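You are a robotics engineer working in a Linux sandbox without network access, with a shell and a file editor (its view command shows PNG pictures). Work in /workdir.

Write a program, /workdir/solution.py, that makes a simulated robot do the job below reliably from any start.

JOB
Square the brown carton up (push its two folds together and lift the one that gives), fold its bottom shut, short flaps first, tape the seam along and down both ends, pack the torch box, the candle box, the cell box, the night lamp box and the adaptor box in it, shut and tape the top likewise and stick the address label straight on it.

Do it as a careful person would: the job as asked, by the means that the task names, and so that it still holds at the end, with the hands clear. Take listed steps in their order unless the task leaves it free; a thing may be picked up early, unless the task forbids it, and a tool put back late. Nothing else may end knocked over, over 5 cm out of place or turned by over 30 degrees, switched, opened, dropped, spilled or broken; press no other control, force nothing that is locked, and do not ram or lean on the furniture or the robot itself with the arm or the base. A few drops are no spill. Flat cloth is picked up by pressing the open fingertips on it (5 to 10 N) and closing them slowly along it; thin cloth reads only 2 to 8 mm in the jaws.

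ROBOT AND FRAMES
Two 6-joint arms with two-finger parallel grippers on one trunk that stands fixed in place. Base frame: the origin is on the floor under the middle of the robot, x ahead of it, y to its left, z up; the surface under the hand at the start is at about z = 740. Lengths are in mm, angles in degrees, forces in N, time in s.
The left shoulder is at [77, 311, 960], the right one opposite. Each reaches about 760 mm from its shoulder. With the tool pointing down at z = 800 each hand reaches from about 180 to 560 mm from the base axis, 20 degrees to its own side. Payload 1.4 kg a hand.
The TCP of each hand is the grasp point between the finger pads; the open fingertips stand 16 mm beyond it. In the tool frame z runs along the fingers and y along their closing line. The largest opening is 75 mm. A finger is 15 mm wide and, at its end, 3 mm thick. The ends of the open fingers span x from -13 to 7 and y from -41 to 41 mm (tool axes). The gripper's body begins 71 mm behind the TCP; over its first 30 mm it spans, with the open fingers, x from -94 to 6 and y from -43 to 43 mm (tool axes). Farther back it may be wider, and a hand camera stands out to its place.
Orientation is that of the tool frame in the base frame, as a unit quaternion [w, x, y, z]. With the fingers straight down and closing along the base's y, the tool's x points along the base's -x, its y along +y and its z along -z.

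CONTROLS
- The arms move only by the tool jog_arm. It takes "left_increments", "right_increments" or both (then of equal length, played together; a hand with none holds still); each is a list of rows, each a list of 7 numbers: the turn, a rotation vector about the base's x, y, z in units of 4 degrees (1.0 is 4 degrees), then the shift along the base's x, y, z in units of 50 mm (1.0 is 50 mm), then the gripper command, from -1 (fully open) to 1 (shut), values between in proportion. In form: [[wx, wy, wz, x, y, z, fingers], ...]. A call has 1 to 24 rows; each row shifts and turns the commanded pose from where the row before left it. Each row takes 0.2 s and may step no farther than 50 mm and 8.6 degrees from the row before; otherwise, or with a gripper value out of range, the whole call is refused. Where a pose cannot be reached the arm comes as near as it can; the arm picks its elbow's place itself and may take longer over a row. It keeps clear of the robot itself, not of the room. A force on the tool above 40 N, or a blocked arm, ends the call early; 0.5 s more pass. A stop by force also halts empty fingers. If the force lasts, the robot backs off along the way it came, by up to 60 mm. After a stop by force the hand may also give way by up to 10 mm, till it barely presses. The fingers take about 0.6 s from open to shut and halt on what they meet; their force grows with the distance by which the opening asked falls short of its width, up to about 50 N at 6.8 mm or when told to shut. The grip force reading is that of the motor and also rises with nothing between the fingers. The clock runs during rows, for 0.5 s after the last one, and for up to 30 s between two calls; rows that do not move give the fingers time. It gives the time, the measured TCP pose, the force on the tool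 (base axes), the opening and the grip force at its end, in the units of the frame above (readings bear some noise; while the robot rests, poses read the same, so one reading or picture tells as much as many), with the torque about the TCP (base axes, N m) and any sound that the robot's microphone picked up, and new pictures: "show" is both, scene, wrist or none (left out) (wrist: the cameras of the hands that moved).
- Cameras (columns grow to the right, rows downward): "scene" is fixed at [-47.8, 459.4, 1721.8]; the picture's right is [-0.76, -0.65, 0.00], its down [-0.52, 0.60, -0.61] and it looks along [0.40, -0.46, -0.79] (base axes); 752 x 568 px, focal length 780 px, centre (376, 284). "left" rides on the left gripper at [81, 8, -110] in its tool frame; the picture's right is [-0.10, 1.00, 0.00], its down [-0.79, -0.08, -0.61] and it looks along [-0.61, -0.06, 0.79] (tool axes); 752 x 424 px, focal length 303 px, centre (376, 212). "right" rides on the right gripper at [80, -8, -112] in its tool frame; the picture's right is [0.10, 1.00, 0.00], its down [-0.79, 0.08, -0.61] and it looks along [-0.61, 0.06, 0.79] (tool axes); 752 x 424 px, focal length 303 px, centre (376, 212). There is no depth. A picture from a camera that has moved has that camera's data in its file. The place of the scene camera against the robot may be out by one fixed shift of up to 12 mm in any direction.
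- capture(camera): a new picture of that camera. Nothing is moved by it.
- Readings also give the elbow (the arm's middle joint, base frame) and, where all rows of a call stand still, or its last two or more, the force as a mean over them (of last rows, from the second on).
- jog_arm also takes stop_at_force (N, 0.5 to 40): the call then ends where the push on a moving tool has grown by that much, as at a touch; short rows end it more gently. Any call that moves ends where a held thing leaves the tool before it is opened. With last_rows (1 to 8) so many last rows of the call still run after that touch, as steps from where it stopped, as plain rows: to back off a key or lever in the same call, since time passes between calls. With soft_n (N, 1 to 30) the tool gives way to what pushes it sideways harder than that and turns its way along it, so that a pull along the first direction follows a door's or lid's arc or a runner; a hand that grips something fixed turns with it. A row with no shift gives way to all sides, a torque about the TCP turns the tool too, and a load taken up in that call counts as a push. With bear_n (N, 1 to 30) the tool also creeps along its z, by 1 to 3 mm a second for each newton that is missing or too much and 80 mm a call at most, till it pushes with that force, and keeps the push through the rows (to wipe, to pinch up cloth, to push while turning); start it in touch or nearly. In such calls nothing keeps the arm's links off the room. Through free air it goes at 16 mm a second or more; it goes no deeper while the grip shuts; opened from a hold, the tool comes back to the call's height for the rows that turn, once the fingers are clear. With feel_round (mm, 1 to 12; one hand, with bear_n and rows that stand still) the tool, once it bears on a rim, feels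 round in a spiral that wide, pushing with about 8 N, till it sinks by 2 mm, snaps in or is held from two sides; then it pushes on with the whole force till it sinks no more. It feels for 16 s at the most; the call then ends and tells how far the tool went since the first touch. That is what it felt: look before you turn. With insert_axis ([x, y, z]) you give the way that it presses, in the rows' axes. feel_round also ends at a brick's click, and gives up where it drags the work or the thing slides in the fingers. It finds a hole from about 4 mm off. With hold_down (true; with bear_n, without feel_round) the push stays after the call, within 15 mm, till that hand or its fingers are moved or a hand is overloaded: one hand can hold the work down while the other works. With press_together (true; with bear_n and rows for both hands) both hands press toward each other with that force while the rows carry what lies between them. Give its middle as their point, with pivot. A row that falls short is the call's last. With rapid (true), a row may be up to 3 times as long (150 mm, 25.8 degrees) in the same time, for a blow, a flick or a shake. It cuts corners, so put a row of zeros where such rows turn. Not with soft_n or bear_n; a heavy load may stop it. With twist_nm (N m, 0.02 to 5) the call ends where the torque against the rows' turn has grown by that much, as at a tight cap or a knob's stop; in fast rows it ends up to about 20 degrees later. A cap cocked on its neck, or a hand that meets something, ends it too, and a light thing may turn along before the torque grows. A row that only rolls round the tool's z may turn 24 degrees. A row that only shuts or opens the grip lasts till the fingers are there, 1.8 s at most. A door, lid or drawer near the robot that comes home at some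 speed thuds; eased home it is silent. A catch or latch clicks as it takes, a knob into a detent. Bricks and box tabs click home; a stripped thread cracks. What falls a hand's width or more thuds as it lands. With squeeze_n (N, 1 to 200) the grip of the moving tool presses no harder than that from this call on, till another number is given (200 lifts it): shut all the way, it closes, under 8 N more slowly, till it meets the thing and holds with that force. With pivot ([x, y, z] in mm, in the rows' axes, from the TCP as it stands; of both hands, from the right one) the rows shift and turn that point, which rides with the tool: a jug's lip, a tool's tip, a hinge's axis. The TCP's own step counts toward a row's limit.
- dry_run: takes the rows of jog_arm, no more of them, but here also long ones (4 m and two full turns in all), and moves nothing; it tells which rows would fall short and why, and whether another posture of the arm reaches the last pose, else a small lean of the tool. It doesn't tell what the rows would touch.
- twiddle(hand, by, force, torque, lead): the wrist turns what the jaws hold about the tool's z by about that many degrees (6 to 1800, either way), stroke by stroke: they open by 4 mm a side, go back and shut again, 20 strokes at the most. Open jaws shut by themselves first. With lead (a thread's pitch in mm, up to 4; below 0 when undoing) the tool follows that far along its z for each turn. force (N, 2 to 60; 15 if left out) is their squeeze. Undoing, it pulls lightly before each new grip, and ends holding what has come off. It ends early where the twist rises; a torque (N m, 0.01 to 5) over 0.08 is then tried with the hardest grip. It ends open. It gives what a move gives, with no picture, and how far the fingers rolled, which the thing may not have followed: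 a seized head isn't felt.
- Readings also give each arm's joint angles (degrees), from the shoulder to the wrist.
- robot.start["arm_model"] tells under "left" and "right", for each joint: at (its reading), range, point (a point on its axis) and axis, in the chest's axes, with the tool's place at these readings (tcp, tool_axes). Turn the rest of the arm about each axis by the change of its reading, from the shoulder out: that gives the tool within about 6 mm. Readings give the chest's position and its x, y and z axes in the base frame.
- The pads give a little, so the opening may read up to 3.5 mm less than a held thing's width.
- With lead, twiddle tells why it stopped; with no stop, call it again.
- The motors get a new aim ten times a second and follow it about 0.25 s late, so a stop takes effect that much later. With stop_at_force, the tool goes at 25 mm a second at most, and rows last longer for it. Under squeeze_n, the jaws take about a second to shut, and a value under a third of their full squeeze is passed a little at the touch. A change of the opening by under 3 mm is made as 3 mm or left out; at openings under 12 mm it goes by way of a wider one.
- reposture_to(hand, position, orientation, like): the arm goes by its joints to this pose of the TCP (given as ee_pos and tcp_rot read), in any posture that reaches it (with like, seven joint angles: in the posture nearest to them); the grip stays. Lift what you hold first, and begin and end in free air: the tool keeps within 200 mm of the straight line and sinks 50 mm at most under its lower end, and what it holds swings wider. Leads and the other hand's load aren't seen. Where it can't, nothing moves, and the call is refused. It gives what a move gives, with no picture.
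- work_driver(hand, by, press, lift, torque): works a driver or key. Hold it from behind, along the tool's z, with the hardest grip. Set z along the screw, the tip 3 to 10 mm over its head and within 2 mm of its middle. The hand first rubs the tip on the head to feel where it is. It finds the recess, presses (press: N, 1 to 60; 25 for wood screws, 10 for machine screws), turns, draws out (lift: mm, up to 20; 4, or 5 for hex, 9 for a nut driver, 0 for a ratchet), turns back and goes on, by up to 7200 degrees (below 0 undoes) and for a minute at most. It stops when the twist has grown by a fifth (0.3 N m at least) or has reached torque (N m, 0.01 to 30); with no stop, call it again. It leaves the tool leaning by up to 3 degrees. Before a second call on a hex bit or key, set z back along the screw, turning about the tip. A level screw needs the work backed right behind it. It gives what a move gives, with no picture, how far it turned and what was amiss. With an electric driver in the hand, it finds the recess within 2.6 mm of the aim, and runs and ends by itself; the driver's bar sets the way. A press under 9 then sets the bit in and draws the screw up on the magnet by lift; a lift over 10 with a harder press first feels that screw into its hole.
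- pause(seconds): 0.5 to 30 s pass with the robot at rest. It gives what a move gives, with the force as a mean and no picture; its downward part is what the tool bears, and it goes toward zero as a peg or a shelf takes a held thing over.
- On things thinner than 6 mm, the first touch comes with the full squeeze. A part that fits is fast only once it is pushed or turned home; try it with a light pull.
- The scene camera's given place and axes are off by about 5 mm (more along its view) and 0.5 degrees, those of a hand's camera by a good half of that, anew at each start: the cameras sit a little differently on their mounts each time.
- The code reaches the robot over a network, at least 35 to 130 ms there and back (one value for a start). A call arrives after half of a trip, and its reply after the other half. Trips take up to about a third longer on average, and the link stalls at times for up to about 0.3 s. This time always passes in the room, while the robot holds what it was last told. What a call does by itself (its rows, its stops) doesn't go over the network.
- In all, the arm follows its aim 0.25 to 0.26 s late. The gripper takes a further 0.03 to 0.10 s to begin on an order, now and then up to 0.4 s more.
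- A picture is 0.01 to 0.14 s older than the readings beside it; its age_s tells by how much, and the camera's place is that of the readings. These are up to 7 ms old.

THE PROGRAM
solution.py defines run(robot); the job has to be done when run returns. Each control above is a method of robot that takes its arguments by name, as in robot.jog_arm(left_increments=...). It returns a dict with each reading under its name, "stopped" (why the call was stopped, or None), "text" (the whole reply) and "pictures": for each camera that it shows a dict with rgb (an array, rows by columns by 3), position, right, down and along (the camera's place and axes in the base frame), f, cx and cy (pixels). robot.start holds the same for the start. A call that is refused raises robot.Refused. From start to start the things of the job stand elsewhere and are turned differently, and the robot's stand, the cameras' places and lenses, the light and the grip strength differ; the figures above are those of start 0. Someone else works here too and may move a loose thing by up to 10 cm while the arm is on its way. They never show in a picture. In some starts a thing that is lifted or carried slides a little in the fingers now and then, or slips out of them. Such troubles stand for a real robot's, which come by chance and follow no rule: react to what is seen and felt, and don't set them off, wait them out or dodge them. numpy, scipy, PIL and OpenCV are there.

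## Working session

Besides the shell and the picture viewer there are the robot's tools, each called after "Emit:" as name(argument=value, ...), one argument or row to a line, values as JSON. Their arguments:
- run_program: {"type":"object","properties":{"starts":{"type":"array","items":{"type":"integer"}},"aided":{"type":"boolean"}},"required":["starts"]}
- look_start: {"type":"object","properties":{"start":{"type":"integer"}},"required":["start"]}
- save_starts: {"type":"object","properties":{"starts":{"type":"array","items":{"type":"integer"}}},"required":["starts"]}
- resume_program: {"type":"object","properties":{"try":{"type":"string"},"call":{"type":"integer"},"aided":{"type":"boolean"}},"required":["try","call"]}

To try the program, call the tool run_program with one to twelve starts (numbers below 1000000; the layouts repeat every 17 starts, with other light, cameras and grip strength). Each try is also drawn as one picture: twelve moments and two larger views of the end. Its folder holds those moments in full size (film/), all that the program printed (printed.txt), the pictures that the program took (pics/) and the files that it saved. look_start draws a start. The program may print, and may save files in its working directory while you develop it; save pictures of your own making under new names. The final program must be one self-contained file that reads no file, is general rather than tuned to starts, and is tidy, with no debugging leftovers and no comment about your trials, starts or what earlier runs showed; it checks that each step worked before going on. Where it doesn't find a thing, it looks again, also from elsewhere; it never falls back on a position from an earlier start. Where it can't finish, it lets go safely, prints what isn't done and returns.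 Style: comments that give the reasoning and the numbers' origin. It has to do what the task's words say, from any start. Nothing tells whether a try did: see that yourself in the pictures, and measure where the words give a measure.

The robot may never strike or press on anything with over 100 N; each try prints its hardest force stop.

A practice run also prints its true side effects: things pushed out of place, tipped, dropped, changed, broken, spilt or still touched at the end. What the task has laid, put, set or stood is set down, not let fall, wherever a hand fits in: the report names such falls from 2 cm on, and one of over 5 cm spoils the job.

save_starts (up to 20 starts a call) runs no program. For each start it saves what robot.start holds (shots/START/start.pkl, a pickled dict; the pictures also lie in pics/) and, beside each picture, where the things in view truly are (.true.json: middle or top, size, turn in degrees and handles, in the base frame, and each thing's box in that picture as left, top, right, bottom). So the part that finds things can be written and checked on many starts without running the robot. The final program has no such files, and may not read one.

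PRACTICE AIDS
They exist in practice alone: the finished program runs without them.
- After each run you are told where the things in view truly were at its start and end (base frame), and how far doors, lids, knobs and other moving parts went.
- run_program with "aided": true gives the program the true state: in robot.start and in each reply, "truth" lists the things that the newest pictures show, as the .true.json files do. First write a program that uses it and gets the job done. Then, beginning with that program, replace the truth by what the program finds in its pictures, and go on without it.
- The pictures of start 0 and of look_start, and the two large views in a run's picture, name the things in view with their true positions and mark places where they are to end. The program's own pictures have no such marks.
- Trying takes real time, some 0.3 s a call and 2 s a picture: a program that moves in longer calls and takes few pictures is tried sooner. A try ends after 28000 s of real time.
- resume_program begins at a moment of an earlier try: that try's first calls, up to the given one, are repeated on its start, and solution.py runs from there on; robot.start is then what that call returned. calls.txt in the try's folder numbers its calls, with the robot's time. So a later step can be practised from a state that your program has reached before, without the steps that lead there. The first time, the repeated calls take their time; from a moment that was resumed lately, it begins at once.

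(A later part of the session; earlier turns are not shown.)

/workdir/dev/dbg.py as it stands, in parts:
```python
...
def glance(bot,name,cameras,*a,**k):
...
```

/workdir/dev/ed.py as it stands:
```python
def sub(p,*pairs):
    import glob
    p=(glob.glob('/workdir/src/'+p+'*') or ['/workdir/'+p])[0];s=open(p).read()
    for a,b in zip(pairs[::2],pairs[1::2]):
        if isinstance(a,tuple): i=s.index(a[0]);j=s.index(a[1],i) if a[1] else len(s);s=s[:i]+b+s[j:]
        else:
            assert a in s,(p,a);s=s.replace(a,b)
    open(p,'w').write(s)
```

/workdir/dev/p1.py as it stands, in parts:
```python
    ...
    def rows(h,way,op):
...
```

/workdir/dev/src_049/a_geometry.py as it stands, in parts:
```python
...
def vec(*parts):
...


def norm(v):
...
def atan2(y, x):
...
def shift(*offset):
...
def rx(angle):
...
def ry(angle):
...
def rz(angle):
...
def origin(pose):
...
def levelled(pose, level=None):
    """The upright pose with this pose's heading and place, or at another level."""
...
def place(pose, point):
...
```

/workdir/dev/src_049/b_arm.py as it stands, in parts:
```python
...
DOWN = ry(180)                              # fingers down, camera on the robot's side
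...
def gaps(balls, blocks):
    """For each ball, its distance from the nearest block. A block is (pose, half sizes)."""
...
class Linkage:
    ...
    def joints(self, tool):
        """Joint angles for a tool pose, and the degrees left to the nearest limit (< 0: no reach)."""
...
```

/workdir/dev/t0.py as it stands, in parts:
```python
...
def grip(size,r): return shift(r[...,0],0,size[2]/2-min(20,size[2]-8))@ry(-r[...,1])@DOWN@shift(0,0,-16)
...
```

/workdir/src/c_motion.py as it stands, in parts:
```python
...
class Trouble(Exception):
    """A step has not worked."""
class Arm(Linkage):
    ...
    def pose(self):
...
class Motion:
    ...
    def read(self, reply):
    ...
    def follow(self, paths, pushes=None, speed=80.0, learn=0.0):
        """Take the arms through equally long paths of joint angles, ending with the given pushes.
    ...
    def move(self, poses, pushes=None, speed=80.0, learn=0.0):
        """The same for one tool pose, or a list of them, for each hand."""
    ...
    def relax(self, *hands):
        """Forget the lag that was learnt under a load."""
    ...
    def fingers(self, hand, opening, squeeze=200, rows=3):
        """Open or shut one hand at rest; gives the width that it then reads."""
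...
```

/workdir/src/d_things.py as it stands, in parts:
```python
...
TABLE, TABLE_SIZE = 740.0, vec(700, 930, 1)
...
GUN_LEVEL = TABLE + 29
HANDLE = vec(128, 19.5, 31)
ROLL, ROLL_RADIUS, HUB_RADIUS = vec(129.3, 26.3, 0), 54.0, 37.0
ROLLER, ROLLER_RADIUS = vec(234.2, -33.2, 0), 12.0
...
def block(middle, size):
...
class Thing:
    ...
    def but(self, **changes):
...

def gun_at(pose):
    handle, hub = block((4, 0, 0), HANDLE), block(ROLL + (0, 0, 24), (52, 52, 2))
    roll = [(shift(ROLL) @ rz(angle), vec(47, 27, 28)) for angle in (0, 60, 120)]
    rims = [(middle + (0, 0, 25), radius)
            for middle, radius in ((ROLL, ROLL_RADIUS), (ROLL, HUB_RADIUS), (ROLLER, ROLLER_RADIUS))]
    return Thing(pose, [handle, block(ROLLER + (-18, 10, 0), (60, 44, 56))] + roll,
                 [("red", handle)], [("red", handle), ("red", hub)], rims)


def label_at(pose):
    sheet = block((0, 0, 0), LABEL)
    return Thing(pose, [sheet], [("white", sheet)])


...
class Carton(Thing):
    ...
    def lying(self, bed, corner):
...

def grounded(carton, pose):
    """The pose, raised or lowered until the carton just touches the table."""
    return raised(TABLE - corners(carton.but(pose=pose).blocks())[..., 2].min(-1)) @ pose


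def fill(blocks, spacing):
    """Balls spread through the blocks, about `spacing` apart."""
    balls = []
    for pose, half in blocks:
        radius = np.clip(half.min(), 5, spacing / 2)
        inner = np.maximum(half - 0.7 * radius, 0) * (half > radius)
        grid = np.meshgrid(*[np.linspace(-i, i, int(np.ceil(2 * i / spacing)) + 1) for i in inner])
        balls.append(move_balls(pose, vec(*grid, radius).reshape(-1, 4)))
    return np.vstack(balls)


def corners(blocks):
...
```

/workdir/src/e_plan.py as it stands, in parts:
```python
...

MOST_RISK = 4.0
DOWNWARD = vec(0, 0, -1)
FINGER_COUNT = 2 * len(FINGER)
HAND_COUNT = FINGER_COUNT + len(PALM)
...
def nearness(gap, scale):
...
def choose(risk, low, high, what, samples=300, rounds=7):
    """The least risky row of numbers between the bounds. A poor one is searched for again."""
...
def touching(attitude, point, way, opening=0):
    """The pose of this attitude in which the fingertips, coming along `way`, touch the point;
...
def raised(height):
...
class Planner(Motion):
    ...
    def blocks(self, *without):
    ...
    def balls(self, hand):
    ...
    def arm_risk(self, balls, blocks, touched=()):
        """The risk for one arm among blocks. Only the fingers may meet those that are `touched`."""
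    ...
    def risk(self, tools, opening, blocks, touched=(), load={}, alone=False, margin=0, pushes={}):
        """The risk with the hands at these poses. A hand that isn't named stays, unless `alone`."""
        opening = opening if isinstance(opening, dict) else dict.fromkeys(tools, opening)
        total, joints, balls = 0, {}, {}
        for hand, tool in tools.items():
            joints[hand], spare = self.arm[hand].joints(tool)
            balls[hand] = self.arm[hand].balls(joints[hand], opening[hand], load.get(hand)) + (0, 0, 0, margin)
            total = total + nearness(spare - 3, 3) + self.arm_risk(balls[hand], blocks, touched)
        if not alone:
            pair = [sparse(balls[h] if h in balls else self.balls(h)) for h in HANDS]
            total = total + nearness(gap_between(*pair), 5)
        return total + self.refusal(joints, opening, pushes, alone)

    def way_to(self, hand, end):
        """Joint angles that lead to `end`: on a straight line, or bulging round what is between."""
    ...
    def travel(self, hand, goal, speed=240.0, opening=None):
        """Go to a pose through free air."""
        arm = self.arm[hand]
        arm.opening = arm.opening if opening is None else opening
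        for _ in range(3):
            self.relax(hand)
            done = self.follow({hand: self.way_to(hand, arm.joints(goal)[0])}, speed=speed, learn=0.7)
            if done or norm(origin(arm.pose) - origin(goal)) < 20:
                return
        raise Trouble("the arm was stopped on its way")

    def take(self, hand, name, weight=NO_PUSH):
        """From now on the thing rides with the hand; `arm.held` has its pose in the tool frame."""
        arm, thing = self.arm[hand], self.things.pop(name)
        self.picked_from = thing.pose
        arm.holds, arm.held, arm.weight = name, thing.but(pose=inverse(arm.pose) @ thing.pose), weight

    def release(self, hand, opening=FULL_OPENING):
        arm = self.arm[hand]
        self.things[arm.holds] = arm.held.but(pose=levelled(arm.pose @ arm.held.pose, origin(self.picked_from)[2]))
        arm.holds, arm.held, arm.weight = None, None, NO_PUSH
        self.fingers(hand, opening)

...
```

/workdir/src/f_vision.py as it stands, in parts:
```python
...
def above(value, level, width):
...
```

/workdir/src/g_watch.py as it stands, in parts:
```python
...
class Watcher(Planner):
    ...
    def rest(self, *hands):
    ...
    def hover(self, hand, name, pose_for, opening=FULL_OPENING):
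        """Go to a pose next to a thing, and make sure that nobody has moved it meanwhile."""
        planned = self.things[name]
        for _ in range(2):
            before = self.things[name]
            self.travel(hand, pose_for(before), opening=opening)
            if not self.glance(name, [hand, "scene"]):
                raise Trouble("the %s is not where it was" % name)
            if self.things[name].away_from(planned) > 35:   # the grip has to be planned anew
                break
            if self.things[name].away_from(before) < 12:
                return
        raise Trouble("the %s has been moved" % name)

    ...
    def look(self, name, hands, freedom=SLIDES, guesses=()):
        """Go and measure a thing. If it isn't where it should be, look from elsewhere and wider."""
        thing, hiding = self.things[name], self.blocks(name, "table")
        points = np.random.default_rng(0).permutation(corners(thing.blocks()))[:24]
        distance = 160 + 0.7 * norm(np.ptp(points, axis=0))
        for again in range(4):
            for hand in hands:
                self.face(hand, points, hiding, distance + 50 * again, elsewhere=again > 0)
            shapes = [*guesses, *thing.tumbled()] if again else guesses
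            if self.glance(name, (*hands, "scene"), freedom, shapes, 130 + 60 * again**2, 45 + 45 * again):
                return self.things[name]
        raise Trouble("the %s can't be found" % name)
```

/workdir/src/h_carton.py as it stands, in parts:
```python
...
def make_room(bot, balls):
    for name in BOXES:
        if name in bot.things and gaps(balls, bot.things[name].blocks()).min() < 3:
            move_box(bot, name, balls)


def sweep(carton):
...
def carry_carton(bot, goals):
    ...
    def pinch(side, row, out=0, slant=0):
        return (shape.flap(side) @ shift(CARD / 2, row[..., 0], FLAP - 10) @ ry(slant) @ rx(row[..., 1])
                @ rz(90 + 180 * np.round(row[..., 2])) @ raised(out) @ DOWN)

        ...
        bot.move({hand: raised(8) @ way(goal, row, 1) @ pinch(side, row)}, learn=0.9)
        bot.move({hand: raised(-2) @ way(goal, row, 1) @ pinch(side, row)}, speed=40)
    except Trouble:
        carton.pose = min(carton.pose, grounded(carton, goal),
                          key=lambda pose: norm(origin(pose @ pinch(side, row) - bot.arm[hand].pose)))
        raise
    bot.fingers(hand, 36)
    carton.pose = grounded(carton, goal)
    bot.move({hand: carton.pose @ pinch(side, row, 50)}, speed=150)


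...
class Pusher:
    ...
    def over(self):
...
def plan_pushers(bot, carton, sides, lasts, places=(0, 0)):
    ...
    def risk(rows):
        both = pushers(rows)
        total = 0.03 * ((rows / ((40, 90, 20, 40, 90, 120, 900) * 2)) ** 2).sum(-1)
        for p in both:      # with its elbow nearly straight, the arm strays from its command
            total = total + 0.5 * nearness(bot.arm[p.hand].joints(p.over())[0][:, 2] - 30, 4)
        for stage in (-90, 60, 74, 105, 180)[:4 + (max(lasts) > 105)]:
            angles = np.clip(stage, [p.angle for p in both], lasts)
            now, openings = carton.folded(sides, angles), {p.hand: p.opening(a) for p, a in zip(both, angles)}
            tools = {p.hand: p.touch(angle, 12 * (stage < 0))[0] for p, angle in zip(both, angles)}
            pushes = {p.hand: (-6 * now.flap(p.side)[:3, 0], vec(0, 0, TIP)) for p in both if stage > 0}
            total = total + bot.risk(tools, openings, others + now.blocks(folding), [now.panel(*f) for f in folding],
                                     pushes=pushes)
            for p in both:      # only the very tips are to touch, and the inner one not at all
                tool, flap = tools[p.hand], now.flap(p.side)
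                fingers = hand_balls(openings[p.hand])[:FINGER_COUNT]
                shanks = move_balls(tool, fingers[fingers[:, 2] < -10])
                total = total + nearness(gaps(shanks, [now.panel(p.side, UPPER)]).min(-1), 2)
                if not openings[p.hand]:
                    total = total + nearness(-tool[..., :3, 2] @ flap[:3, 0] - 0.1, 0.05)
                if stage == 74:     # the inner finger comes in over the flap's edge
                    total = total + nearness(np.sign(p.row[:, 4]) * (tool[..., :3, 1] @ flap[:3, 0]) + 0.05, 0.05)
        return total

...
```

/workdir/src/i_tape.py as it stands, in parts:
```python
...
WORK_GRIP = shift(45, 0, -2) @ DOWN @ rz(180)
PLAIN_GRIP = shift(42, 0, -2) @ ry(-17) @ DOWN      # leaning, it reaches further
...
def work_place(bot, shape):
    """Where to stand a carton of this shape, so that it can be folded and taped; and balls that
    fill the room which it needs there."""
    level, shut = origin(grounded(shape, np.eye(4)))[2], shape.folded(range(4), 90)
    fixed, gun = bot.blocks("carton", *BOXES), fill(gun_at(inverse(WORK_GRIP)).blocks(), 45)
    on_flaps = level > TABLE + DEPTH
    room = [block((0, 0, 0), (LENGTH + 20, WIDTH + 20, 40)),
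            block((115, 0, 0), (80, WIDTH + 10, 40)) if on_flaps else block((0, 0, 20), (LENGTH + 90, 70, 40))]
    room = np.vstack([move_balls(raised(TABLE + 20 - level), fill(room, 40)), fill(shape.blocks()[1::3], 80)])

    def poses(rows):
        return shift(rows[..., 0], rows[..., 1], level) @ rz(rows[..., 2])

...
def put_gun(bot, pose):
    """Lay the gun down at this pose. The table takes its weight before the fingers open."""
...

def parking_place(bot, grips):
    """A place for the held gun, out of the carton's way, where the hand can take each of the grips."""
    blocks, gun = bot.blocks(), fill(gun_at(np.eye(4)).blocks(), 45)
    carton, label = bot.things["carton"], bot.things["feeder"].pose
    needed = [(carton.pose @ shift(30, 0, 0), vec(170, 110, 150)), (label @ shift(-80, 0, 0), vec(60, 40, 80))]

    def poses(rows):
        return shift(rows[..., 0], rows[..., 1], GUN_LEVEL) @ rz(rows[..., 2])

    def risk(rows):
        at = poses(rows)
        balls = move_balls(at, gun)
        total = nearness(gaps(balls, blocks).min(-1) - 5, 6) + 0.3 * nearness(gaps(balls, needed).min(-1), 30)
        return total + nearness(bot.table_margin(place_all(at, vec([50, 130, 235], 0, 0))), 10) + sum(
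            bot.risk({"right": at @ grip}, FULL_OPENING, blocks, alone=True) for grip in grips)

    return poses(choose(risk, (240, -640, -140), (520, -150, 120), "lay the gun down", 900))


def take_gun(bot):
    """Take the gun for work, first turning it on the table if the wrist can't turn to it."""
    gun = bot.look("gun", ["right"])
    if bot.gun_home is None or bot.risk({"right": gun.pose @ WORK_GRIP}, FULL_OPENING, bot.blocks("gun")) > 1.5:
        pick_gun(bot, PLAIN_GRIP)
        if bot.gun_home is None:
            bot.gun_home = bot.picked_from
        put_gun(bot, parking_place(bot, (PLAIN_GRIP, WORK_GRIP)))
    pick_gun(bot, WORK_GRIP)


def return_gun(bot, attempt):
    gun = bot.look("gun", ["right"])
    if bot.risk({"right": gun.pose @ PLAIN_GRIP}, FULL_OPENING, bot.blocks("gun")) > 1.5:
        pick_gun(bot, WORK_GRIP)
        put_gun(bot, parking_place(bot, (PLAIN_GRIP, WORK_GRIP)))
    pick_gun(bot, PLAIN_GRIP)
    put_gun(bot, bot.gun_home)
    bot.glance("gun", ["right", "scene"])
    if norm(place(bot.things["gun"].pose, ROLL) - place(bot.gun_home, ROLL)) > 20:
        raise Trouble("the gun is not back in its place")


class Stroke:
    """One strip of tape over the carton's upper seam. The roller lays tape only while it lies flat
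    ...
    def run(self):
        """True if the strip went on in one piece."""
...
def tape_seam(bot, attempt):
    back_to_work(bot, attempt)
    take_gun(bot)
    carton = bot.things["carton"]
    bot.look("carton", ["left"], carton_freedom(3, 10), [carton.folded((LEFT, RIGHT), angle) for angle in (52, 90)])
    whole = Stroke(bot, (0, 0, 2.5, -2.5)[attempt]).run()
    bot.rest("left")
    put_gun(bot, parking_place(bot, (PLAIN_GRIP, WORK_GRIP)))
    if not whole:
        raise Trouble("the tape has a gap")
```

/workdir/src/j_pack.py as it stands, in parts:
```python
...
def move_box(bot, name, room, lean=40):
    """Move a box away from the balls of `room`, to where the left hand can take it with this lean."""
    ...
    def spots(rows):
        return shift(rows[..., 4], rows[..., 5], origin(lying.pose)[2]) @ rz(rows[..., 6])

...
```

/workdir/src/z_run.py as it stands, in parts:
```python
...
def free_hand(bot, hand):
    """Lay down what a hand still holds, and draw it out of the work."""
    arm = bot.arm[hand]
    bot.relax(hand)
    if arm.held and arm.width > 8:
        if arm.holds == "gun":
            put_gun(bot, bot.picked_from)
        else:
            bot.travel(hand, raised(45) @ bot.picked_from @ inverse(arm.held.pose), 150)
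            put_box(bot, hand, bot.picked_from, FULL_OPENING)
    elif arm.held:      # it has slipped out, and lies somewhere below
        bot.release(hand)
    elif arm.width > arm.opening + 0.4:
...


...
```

```bash
cd /workdir && cat > /tmp/e.py <<'E'
exec(open('/workdir/dev/ed.py').read())
sub('d_',('def gun_at','def label_at'),'''class Gun(Thing):
    def __init__(self, pose):
        handle, hub = block((4, 0, 0), HANDLE), block(ROLL + (0, 0, 24), (52, 52, 2))
        roll = [(shift(ROLL) @ rz(angle), vec(47, 27, 28)) for angle in (0, 60, 120)]
        rims = [(middle + (0, 0, 25), radius)
                for middle, radius in ((ROLL, ROLL_RADIUS), (ROLL, HUB_RADIUS), (ROLLER, ROLLER_RADIUS))]
        super().__init__(pose, [handle, block(ROLLER + (-18, 10, 0), (60, 44, 56))] + roll,
                         [("red", handle)], [("red", handle), ("red", hub)], rims)

    def tumbled(self):
        """It can also stand on any two of handle, roll and roller."""
        turns = [np.eye(4)] + [rx(90) @ rz(7), rx(-90) @ rz(-21.5), rx(-90) @ rz(45)]
        return [Gun(grounded(self, levelled(self.pose) @ turn)) for turn in turns]


''',('def grounded','def fill'),'''def grounded(thing, pose):
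    """The pose, raised or lowered until the thing just touches the table."""
    return raised(TABLE - corners(thing.but(pose=pose).blocks())[..., 2].min(-1)) @ pose


''')
sub('e_','''            total = total + nearness(spare - 3, 3) + self.arm_risk(balls[hand], blocks, touched)
''','''            total = total + nearness(spare - 3, 3) + self.arm_risk(balls[hand], blocks, touched)
            total = total + 0.25 * above(-joints[hand][..., 2], -STRETCHED, 5)
''','''MOST_RISK = 4.0
''','''MOST_RISK = 4.0
STRETCHED = 34.0        # with its elbow bent by less, the arm strays from its command
''',('''        """Go to a pose through free air."""''','''    def take('''),'''        """Go to a pose through free air. Fingers that are near something only shut at the end."""
        arm = self.arm[hand]
        opening = arm.opening if opening is None else opening
        if opening > arm.opening or gaps(self.balls(hand)[:FINGER_COUNT], self.blocks()).min() > 30:
            arm.opening = opening
        for _ in range(3):
            self.relax(hand)
            done = self.follow({hand: self.way_to(hand, arm.joints(goal)[0])}, speed=speed, learn=0.7)
            if done or norm(origin(arm.pose) - origin(goal)) < 20:
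                if arm.opening != opening:
                    self.fingers(hand, opening)
                return
        raise Trouble("the arm was stopped on its way")

''','''levelled(arm.pose @ arm.held.pose, origin(self.picked_from)[2]))''','''grounded(arm.held, levelled(arm.pose @ arm.held.pose)))''')
sub('g_','gun_at(','Gun(','''                raise Trouble("the %s is not where it was" % name)
''','''                self.look(name, [hand])
                break
''','''            if self.glance(name, (*hands, "scene"), freedom, shapes,''','''            leaning = np.pad(again * vec(0, 0, 2, 3, 3), (0, len(freedom) - 5))
            if self.glance(name, (*hands, "scene"), freedom + leaning, shapes,''')
sub('h_','''            move_box(bot, name, balls)
''','''            move_box(bot, name, balls)
            bot.rest("left")
''','''        for p in both:      # with its elbow nearly straight, the arm strays from its command
            total = total + 0.5 * nearness(bot.arm[p.hand].joints(p.over())[0][:, 2] - 30, 4)
''','''        total = total + sum(0.2 * nearness(bot.arm[p.hand].joints(p.over())[0][:, 2] - STRETCHED, 4) for p in both)
''','''FLAP - 10) @ ry(slant) @ rx(row[..., 1])
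                @ rz(90 + 180 * np.round(row[..., 2])) @ raised(out) @ DOWN)''','''FLAP - 10) @ ry(slant) @ raised(out) @ rx(row[..., 1])
                @ rz(90 + 180 * np.round(row[..., 2])) @ DOWN)''',
'''    bot.move({hand: carton.pose @ pinch(side, row, 50)}, speed=150)''','''    bot.relax(hand)
    bot.move({hand: carton.pose @ pinch(side, row, 48)}, speed=150)''')
sub('j_','origin(lying.pose)[2])','TABLE + lying.size[2] / 2)')
sub('i_','gun_at(inverse','Gun(inverse','gun_at(np.eye','Gun(np.eye',
'''def take_gun(bot):''','''def topple(bot, gun):
    """Push a gun that stands on edge over onto its side, by the top of its roll."""
    way = -gun.pose[:3, 2]
    frame = shift(place(gun.pose, ROLL)) @ rz(atan2(way[1], way[0]))

    def tools(row):
        return [touching(frame @ rx(row[..., 0]) @ ry(-row[..., 1]) @ rz(row[..., 2]) @ DOWN, place(frame, point), way)[0]
                for point in ((-50, 0, 80), (-45, 0, 38), (0, 0, 46), (60, 0, 48), (50, 0, 80))]

    def risk(rows):
        return sum(bot.risk({"right": tool}, 0, bot.blocks("gun") + gun.blocks() * (i < 2))
                   for i, tool in enumerate(tools(rows))) + 0.05 * ((rows[:, 1] - 20) / 20) ** 2

    first, *push = tools(choose(risk, (-40, 0, -180), (40, 50, 180), "push the gun over"))
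    bot.travel("right", first, opening=0)
    bot.move({"right": push}, speed=40)
    gun.pose = levelled(shift(70 * way) @ gun.pose, GUN_LEVEL)


def find_gun(bot):
    """Look at the gun, and lay it on its side again if a fall has left it standing."""
    for _ in range(3):
        gun = bot.look("gun", ["right"])
        if gun.pose[2, 2] > 0.7:
            return gun
        topple(bot, gun)
    raise Trouble("the gun does not lie on its side")


def take_gun(bot):''','''    gun = bot.look("gun", ["right"])
    if bot.gun_home''','''    gun = find_gun(bot)
    if bot.gun_home''','''def return_gun(bot, attempt):
    gun = bot.look("gun", ["right"])''','''def park_gun(bot, attempt):
    if bot.arm["right"].held:
        put_gun(bot, parking_place(bot))
    else:
        find_gun(bot)


def return_gun(bot, attempt):
    gun = find_gun(bot)''',
'''def parking_place(bot, grips):
    """A place for the held gun, out of the carton's way, where the hand can take each of the grips."""''','''def parking_place(bot):
    """A place for the held gun, out of the carton's way, where the hand can take either grip."""''',
'for grip in grips)','for grip in (PLAIN_GRIP, WORK_GRIP))',
('''    whole = Stroke(bot''',None),'''    whole = Stroke(bot, (0, 0, 2.5, -2.5)[attempt]).run()
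    bot.rest("left")
    if not whole:
        raise Trouble("the tape has a gap")


''')
s=open('/workdir/src/i_tape.py').read().replace('parking_place(bot, (PLAIN_GRIP, WORK_GRIP))','parking_place(bot)');open('/workdir/src/i_tape.py','w').write(s)
E
python /tmp/e.py; cat dev/build.py; cat dev/dbg.py 2>/dev/null | cut -c1-220; grep -rn "gun_at" dev/*.py src/*.py | cut -c1-100 | grep -E "sim|lib|gl|dbg|debug|src|data"
```

```text
"""python dev/build.py final | debug [--to K] [--tries N] [--resume RUN K] [extra.py]"""
import sys,glob,re,base64,pickle
A=sys.argv[1:];src=''.join(open(f).read() for f in sorted(glob.glob('/workdir/src/[a-z]_*.py')))
def opt(k,d): return A[A.index(k)+1] if k in A else d
if A[0]=='final': src=''.join(l for l in src.splitlines(True) if '# DEBUG' not in l)
else:
    S=None;first=0
    if '--resume' in A:
        run,first=A[A.index('--resume')+1:][:2];b=open(f'/workdir/runs/{run}/state_{first}.pkl','rb').read();S=base64.b64encode(b);print('resume at call',pickle.loads(b)['n'])
    src+='\n'+open('/workdir/dev/dbg.py').read()+f"\ndef run(robot): debug_run(robot,{first},{opt('--to',99)},{S!r},{opt('--tries',9)})\n"
    for a in A:
        if a.endswith('.py'): src+=open('/workdir/dev/'+a).read()
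compile(src,'s','exec');open('/workdir/solution.py','w').write(src)
import pickle, builtins, base64, time, traceback, sys
np.set_printoptions(precision=1, suppress=True, linewidth=200)
def log(*a):
    with open('out.txt','a') as f: builtins.print(*[round(float(x),1) if isinstance(x,(float,np.floating)) else x for x in a],file=f)
def truth(rep): return {t['name']:t for t in rep.get('truth',[])}
def brief(T):
    o=[]
    for n,t in sorted(T.items()):
        if 'carton' not in n or 'leaflet' in n or 'inside' in n: continue
        if 'now' in t: o.append('' if abs(t['now'])<1.5 or 'back wall' in n else ''.join(w[0] for w in n.split()[2:])+f"={t['now']:.0f}")
        else: o.append(f"{[int(v) for v in t['centre']]} yaw {t.get('yaw')} tilt {t.get('tilt')}")
    return ' '.join(filter(None,o))
class Spy:
    """counts calls, logs unusual reply lines"""
    def __init__(s,r,n=0): s.r=r;s.n=n;s.start=r.start;s.Refused=r.Refused;s.T=truth(r.start);s.t=r.start.get('time',0);s.G=np.eye(4);s.last={k:v for k,v in r.start.items() if k.startswith(('left_','right_'))}
    def __getattr__(s,name):
        def f(**k):
            try: rep=getattr(s.r,name)(**k)
            except s.Refused as e: log('  >> REFUSED',s.n,name,str(e)[:200]);raise
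            s.n+=1;s.T.update(truth(rep));s.t=rep.get('time',s.t)
            if name=='capture':
                with open('shots.pkl','ab') as f: pickle.dump(dict(n=s.n,camera=k['camera'],truth=truth(rep),last=s.last,pic={a:b for a,b in rep.get('pictures',{}).get(k['camera'],{}).items() if a!='rgb'}),f)
            else:
                s.last={k:v for k,v in rep.items() if k.startswith(('left_','right_'))}
                with open('trace.pkl','ab') as f: pickle.dump((s.n,name,k,s.last,[fr.name for fr in traceback.extract_stack()[-8:-1]]),f)
                for l in rep['text'].split('\n'):
                    if l and not l.startswith(('left_','right_','chest','time','left joints allow','right joints allow','truth','stops so','heard: rip','heard: snap')): log('  >>',s.n,l[:200])
            return rep
        return f
def peek(bot,*cams):
    for c in cams or ('scene',): bot.robot.capture(camera=c)
    log('   #%d'%bot.robot.n,brief(bot.robot.T))
def judge(bot,name,thing):
    T=bot.robot.T;G=bot.robot.G;o=['   see #%d %s %.2f'%(bot.robot.n,name,thing.proof)]
    if name=='carton':
        o+=[origin(thing.pose).round(),heading(thing.pose),'c',thing.corner,thing.flaps[0].round()]
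        if 'brown carton' in T: o+=['err',min((place(G@thing.wall(s),(CARD/2,0,0))-T['brown carton']['centre'] for s in (LEFT,RIGHT)),key=norm).round(),'|',brief(T)]
    else:
        t=T.get({'gun':'red tape gun','feeder':'address label','label':'address label'}.get(name,name));o+=[origin(thing.pose).round(),heading(thing.pose)]
        if t: o+=['err',(place(G@thing.pose,(93.3,17.5,0) if name=='gun' else (0,0,0))-t['centre']).round(),wrap(heading(G@thing.pose)-t['yaw'],90),'tilt',t.get('tilt')]
    log(*o)
def state(bot):
    th=lambda t:None if t is None else (type(t).__name__,vars(t))
    return dict(things={n:th(t) for n,t in bot.things.items()},cams={n:vars(c) for n,c in bot.cameras.items()},G=bot.robot.G,
        arms={h:dict({k:v for k,v in vars(a).items() if k not in('ideal',)},held=th(a.held)) for h,a in bot.arm.items()},
        rest={k:v for k,v in vars(bot).items() if k not in('robot','arm','things','cameras','reply')},n=bot.robot.n)
def restore(bot,S):
    def th(t):
        if t is None: return None
        o=object.__new__(globals()[t[0]]);vars(o).update(t[1]);return o
    bot.things={n:th(t) for n,t in S['things'].items()};bot.things.update({n:Box(n,t.pose,2*t.parts[0][1]) for n,t in bot.things.items() if n in BOXES});vars(bot).update(S['rest']);bot.robot.G=S['G'];bot.robot.n=S['n']
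    for n,c in S['cams'].items(): vars(bot.cameras[n]).update(c)
    for h,a in S['arms'].items(): vars(bot.arm[h]).update(a,held=th(a['held']))
def explain(risk,row):
    g=globals();old=g['nearness'];o=[]
    def spy(gap,scale):
        v=old(gap,scale)
        if np.max(v)>.22:
            n=sys._getframe(1).f_code.co_name
            o.append(f"{ {('<genexpr>',2):'finger',('<genexpr>',4):'palm',('<genexpr>',7):'arm',('<genexpr>',5):'load',('risk',3):'joint',('risk',5):'pair',('way_in_risk',6):'rim',('way_in_risk',3):'wall'}.get((n,scale),
        if sys._getframe(1).f_code.co_name=='risk' and scale==3: o.insert(len(o)-(np.max(v)>.1),'|')
        return v
    g['nearness']=spy;risk(row[None]);g['nearness']=old;log('     why',*o)
#--
def pack(v): return ('thing',type(v).__name__,vars(v)) if isinstance(v,Thing) else [pack(x) for x in v] if isinstance(v,list) else v
_glance=Watcher.glance
def glance(bot,name,cameras,*a,**k):
    with open('glances.pkl','ab') as f: pickle.dump((bot.robot.n,name,tuple(cameras),state(bot),pack(list(a))),f)
    return _glance(bot,name,cameras,*a,**k)
Watcher.glance=glance
def debug_run(robot,first=0,last=99,S=None,tries=9):
    spy=Spy(robot);t0=time.process_time();end='all done'
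    if S:
        a=Motion.anchor;Motion.anchor=lambda *a:None;bot=Watcher(spy);Motion.anchor=a;restore(bot,pickle.loads(base64.b64decode(S)))
    else: bot=Watcher(spy)
    k=-1;name='survey'
    try:
        if not S:
            perform(bot,Watcher.survey,3);t=spy.T.get('brown carton')
            if t:
                c=Carton(np.eye(4),2.);P=shift(*t['centre'][:2],TABLE+CARD)@rz(t['yaw']+90)@np.array([[0,0,-1,0],[-1,0,0,0],[0,1,0,0],[0,0,0,1.]])@shift(-origin(c.wall(RIGHT)))
                spy.G=P@inverse(bot.things['carton'].pose)
            log('gauge',origin(spy.G),heading(spy.G),*[a.offset for a in bot.arm.values()])
            for n,t in bot.things.items(): judge(bot,n,t)
        for k,(name,step,n) in list(enumerate(STEPS))[first:last]:
            log('== %d %s call %d t=%.0f cpu=%.0f'%(k,name,spy.n,spy.t,time.process_time()-t0));pickle.dump(state(bot),open('state_%d.pkl'%k,'wb'))
            perform(bot,step,min(n,tries))
        pickle.dump(state(bot),open('state_%d.pkl'%(k+1),'wb'));log('== end call %d t=%.0f cpu=%.0f'%(spy.n,spy.t,time.process_time()-t0))
        bot.rest(*HANDS)
    except (Trouble,robot.Refused) as e: end='%d %s: %s'%(k,name,e)
    except Exception: end=traceback.format_exc()[-900:]
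    peek(bot);log('END',end)
```

```bash
cd /workdir && wc -l src/*.py && cat src/z_run.py && cat dev/dbg.py
```

```text
   130 src/a_geometry.py
   126 src/b_arm.py
   177 src/c_motion.py
   215 src/d_things.py
   194 src/e_plan.py
   309 src/f_vision.py
   228 src/g_watch.py
   648 src/h_carton.py
   293 src/i_tape.py
   173 src/j_pack.py
    78 src/k_label.py
    66 src/z_run.py
  2637 total
# ---------------------------------------------------------------------------------------------
# The job.
# ---------------------------------------------------------------------------------------------

STEPS = [("squaring the carton", square_up, 5), ("standing it up", stand_up, 3),
         ("folding its bottom", fold_bottom, 3), ("taping its bottom", tape_seam, 4),
         ("turning it over", turn_over, 3),
         *[("packing the " + name, partial(pack_box, name), 4) for name in BOXES],
         ("folding its top", fold_top, 3), ("taping its top", tape_seam, 4),
         ("putting the gun back", return_gun, 3),
         ("laying the label on", lay_label, 3), ("pressing the label down", press_label, 2)]


def free_hand(bot, hand):
    """Lay down what a hand still holds, and draw it out of the work."""
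    arm = bot.arm[hand]
    bot.relax(hand)
    if arm.held and arm.width > 8:
        if arm.holds == "gun":
            put_gun(bot, bot.picked_from)
        else:
            bot.travel(hand, raised(45) @ bot.picked_from @ inverse(arm.held.pose), 150)
            put_box(bot, hand, bot.picked_from, FULL_OPENING)
    elif arm.held:      # it has slipped out, and lies somewhere below
        bot.release(hand)
    elif arm.width > arm.opening + 0.4:
        bot.fingers(hand, min(arm.width + 25, FULL_OPENING), rows=5)
    bot.move({hand: [arm.pose, raised(25) @ arm.pose @ raised(-35)]})


def let_go(bot):
    """After a trouble, bring both hands to rest. They may be stopped again on the way."""
    for attempt in range(4):
        try:
            for hand in HANDS:
                if bot.arm[hand].held or origin(bot.arm[hand].pose)[2] < TABLE + 300:
                    free_hand(bot, hand)
            return bot.rest(*HANDS[::(-1) ** attempt])
        except Trouble as trouble:
            log("!! TROUBLE in let_go", trouble)  # DEBUG
            if attempt == 3:
                raise trouble


def perform(bot, step, attempts):
    """Each step begins by looking, so it can be begun again from wherever it went wrong."""
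    for attempt in range(attempts):
        try:
            return step(bot, attempt)
        except Trouble as trouble:
            log("!! TROUBLE", trouble); peek(bot)  # DEBUG
            let_go(bot)
            if attempt == attempts - 1:
                raise


def run(robot):
    bot, left_to_do = Watcher(robot), list(STEPS)
    try:
        perform(bot, Watcher.survey, 3)
        while left_to_do:
            perform(bot, *left_to_do[0][1:])
            left_to_do.pop(0)
        bot.rest(*HANDS)
    except (Trouble, robot.Refused) as trouble:
        print("Stopped: %s. Not done: %s." % (trouble, "; ".join(name for name, *_ in left_to_do) or "nothing"))
import pickle, builtins, base64, time, traceback, sys
np.set_printoptions(precision=1, suppress=True, linewidth=200)
def log(*a):
    with open('out.txt','a') as f: builtins.print(*[round(float(x),1) if isinstance(x,(float,np.floating)) else x for x in a],file=f)
def truth(rep): return {t['name']:t for t in rep.get('truth',[])}
def brief(T):
    o=[]
    for n,t in sorted(T.items()):
        if 'carton' not in n or 'leaflet' in n or 'inside' in n: continue
        if 'now' in t: o.append('' if abs(t['now'])<1.5 or 'back wall' in n else ''.join(w[0] for w in n.split()[2:])+f"={t['now']:.0f}")
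        else: o.append(f"{[int(v) for v in t['centre']]} yaw {t.get('yaw')} tilt {t.get('tilt')}")
    return ' '.join(filter(None,o))
class Spy:
    """counts calls, logs unusual reply lines"""
    def __init__(s,r,n=0): s.r=r;s.n=n;s.start=r.start;s.Refused=r.Refused;s.T=truth(r.start);s.t=r.start.get('time',0);s.G=np.eye(4);s.last={k:v for k,v in r.start.items() if k.startswith(('left_','right_'))}
    def __getattr__(s,name):
        def f(**k):
            try: rep=getattr(s.r,name)(**k)
            except s.Refused as e: log('  >> REFUSED',s.n,name,str(e)[:200]);raise
            s.n+=1;s.T.update(truth(rep));s.t=rep.get('time',s.t)
            if name=='capture':
                with open('shots.pkl','ab') as f: pickle.dump(dict(n=s.n,camera=k['camera'],truth=truth(rep),last=s.last,pic={a:b for a,b in rep.get('pictures',{}).get(k['camera'],{}).items() if a!='rgb'}),f)
            else:
                s.last={k:v for k,v in rep.items() if k.startswith(('left_','right_'))}
                with open('trace.pkl','ab') as f: pickle.dump((s.n,name,k,s.last,[fr.name for fr in traceback.extract_stack()[-8:-1]]),f)
                for l in rep['text'].split('\n'):
                    if l and not l.startswith(('left_','right_','chest','time','left joints allow','right joints allow','truth','stops so','heard: rip','heard: snap')): log('  >>',s.n,l[:200])
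            return rep
        return f
def peek(bot,*cams):
    for c in cams or ('scene',): bot.robot.capture(camera=c)
    log('   #%d'%bot.robot.n,brief(bot.robot.T))
def judge(bot,name,thing):
    T=bot.robot.T;G=bot.robot.G;o=['   see #%d %s %.2f'%(bot.robot.n,name,thing.proof)]
    if name=='carton':
        o+=[origin(thing.pose).round(),heading(thing.pose),'c',thing.corner,thing.flaps[0].round()]
        if 'brown carton' in T: o+=['err',min((place(G@thing.wall(s),(CARD/2,0,0))-T['brown carton']['centre'] for s in (LEFT,RIGHT)),key=norm).round(),'|',brief(T)]
    else:
        t=T.get({'gun':'red tape gun','feeder':'address label','label':'address label'}.get(name,name));o+=[origin(thing.pose).round(),heading(thing.pose)]
        if t: o+=['err',(place(G@thing.pose,(93.3,17.5,0) if name=='gun' else (0,0,0))-t['centre']).round(),wrap(heading(G@thing.pose)-t['yaw'],90),'tilt',t.get('tilt')]
    log(*o)
def state(bot):
    th=lambda t:None if t is None else (type(t).__name__,vars(t))
    return dict(things={n:th(t) for n,t in bot.things.items()},cams={n:vars(c) for n,c in bot.cameras.items()},G=bot.robot.G,
        arms={h:dict({k:v for k,v in vars(a).items() if k not in('ideal',)},held=th(a.held)) for h,a in bot.arm.items()},
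        rest={k:v for k,v in vars(bot).items() if k not in('robot','arm','things','cameras','reply')},n=bot.robot.n)
def restore(bot,S):
    def th(t):
        if t is None: return None
        o=object.__new__(globals()[t[0]]);vars(o).update(t[1]);return o
    bot.things={n:th(t) for n,t in S['things'].items()};bot.things.update({n:Box(n,t.pose,2*t.parts[0][1]) for n,t in bot.things.items() if n in BOXES});vars(bot).update(S['rest']);bot.robot.G=S['G'];bot.robot.n=S['n']
    for n,c in S['cams'].items(): vars(bot.cameras[n]).update(c)
    for h,a in S['arms'].items(): vars(bot.arm[h]).update(a,held=th(a['held']))
def explain(risk,row):
    g=globals();old=g['nearness'];o=[]
    def spy(gap,scale):
        v=old(gap,scale)
        if np.max(v)>.22:
            n=sys._getframe(1).f_code.co_name
            o.append(f"{ {('<genexpr>',2):'finger',('<genexpr>',4):'palm',('<genexpr>',7):'arm',('<genexpr>',5):'load',('risk',3):'joint',('risk',5):'pair',('way_in_risk',6):'rim',('way_in_risk',3):'wall'}.get((n,scale),n+str(scale))}:{np.min(gap):.0f}")
        if sys._getframe(1).f_code.co_name=='risk' and scale==3: o.insert(len(o)-(np.max(v)>.1),'|')
        return v
    g['nearness']=spy;risk(row[None]);g['nearness']=old;log('     why',*o)
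#--
def pack(v): return ('thing',type(v).__name__,vars(v)) if isinstance(v,Thing) else [pack(x) for x in v] if isinstance(v,list) else v
_glance=Watcher.glance
def glance(bot,name,cameras,*a,**k):
    with open('glances.pkl','ab') as f: pickle.dump((bot.robot.n,name,tuple(cameras),state(bot),pack(list(a))),f)
    return _glance(bot,name,cameras,*a,**k)
Watcher.glance=glance
def debug_run(robot,first=0,last=99,S=None,tries=9):
    spy=Spy(robot);t0=time.process_time();end='all done'
    if S:
        a=Motion.anchor;Motion.anchor=lambda *a:None;bot=Watcher(spy);Motion.anchor=a;restore(bot,pickle.loads(base64.b64decode(S)))
    else: bot=Watcher(spy)
    k=-1;name='survey'
    try:
        if not S:
            perform(bot,Watcher.survey,3);t=spy.T.get('brown carton')
            if t:
                c=Carton(np.eye(4),2.);P=shift(*t['centre'][:2],TABLE+CARD)@rz(t['yaw']+90)@np.array([[0,0,-1,0],[-1,0,0,0],[0,1,0,0],[0,0,0,1.]])@shift(-origin(c.wall(RIGHT)))
                spy.G=P@inverse(bot.things['carton'].pose)
            log('gauge',origin(spy.G),heading(spy.G),*[a.offset for a in bot.arm.values()])
            for n,t in bot.things.items(): judge(bot,n,t)
        for k,(name,step,n) in list(enumerate(STEPS))[first:last]:
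            log('== %d %s call %d t=%.0f cpu=%.0f'%(k,name,spy.n,spy.t,time.process_time()-t0));pickle.dump(state(bot),open('state_%d.pkl'%k,'wb'))
            perform(bot,step,min(n,tries))
        pickle.dump(state(bot),open('state_%d.pkl'%(k+1),'wb'));log('== end call %d t=%.0f cpu=%.0f'%(spy.n,spy.t,time.process_time()-t0))
        bot.rest(*HANDS)
    except (Trouble,robot.Refused) as e: end='%d %s: %s'%(k,name,e)
    except Exception: end=traceback.format_exc()[-900:]
    peek(bot);log('END',end)
```

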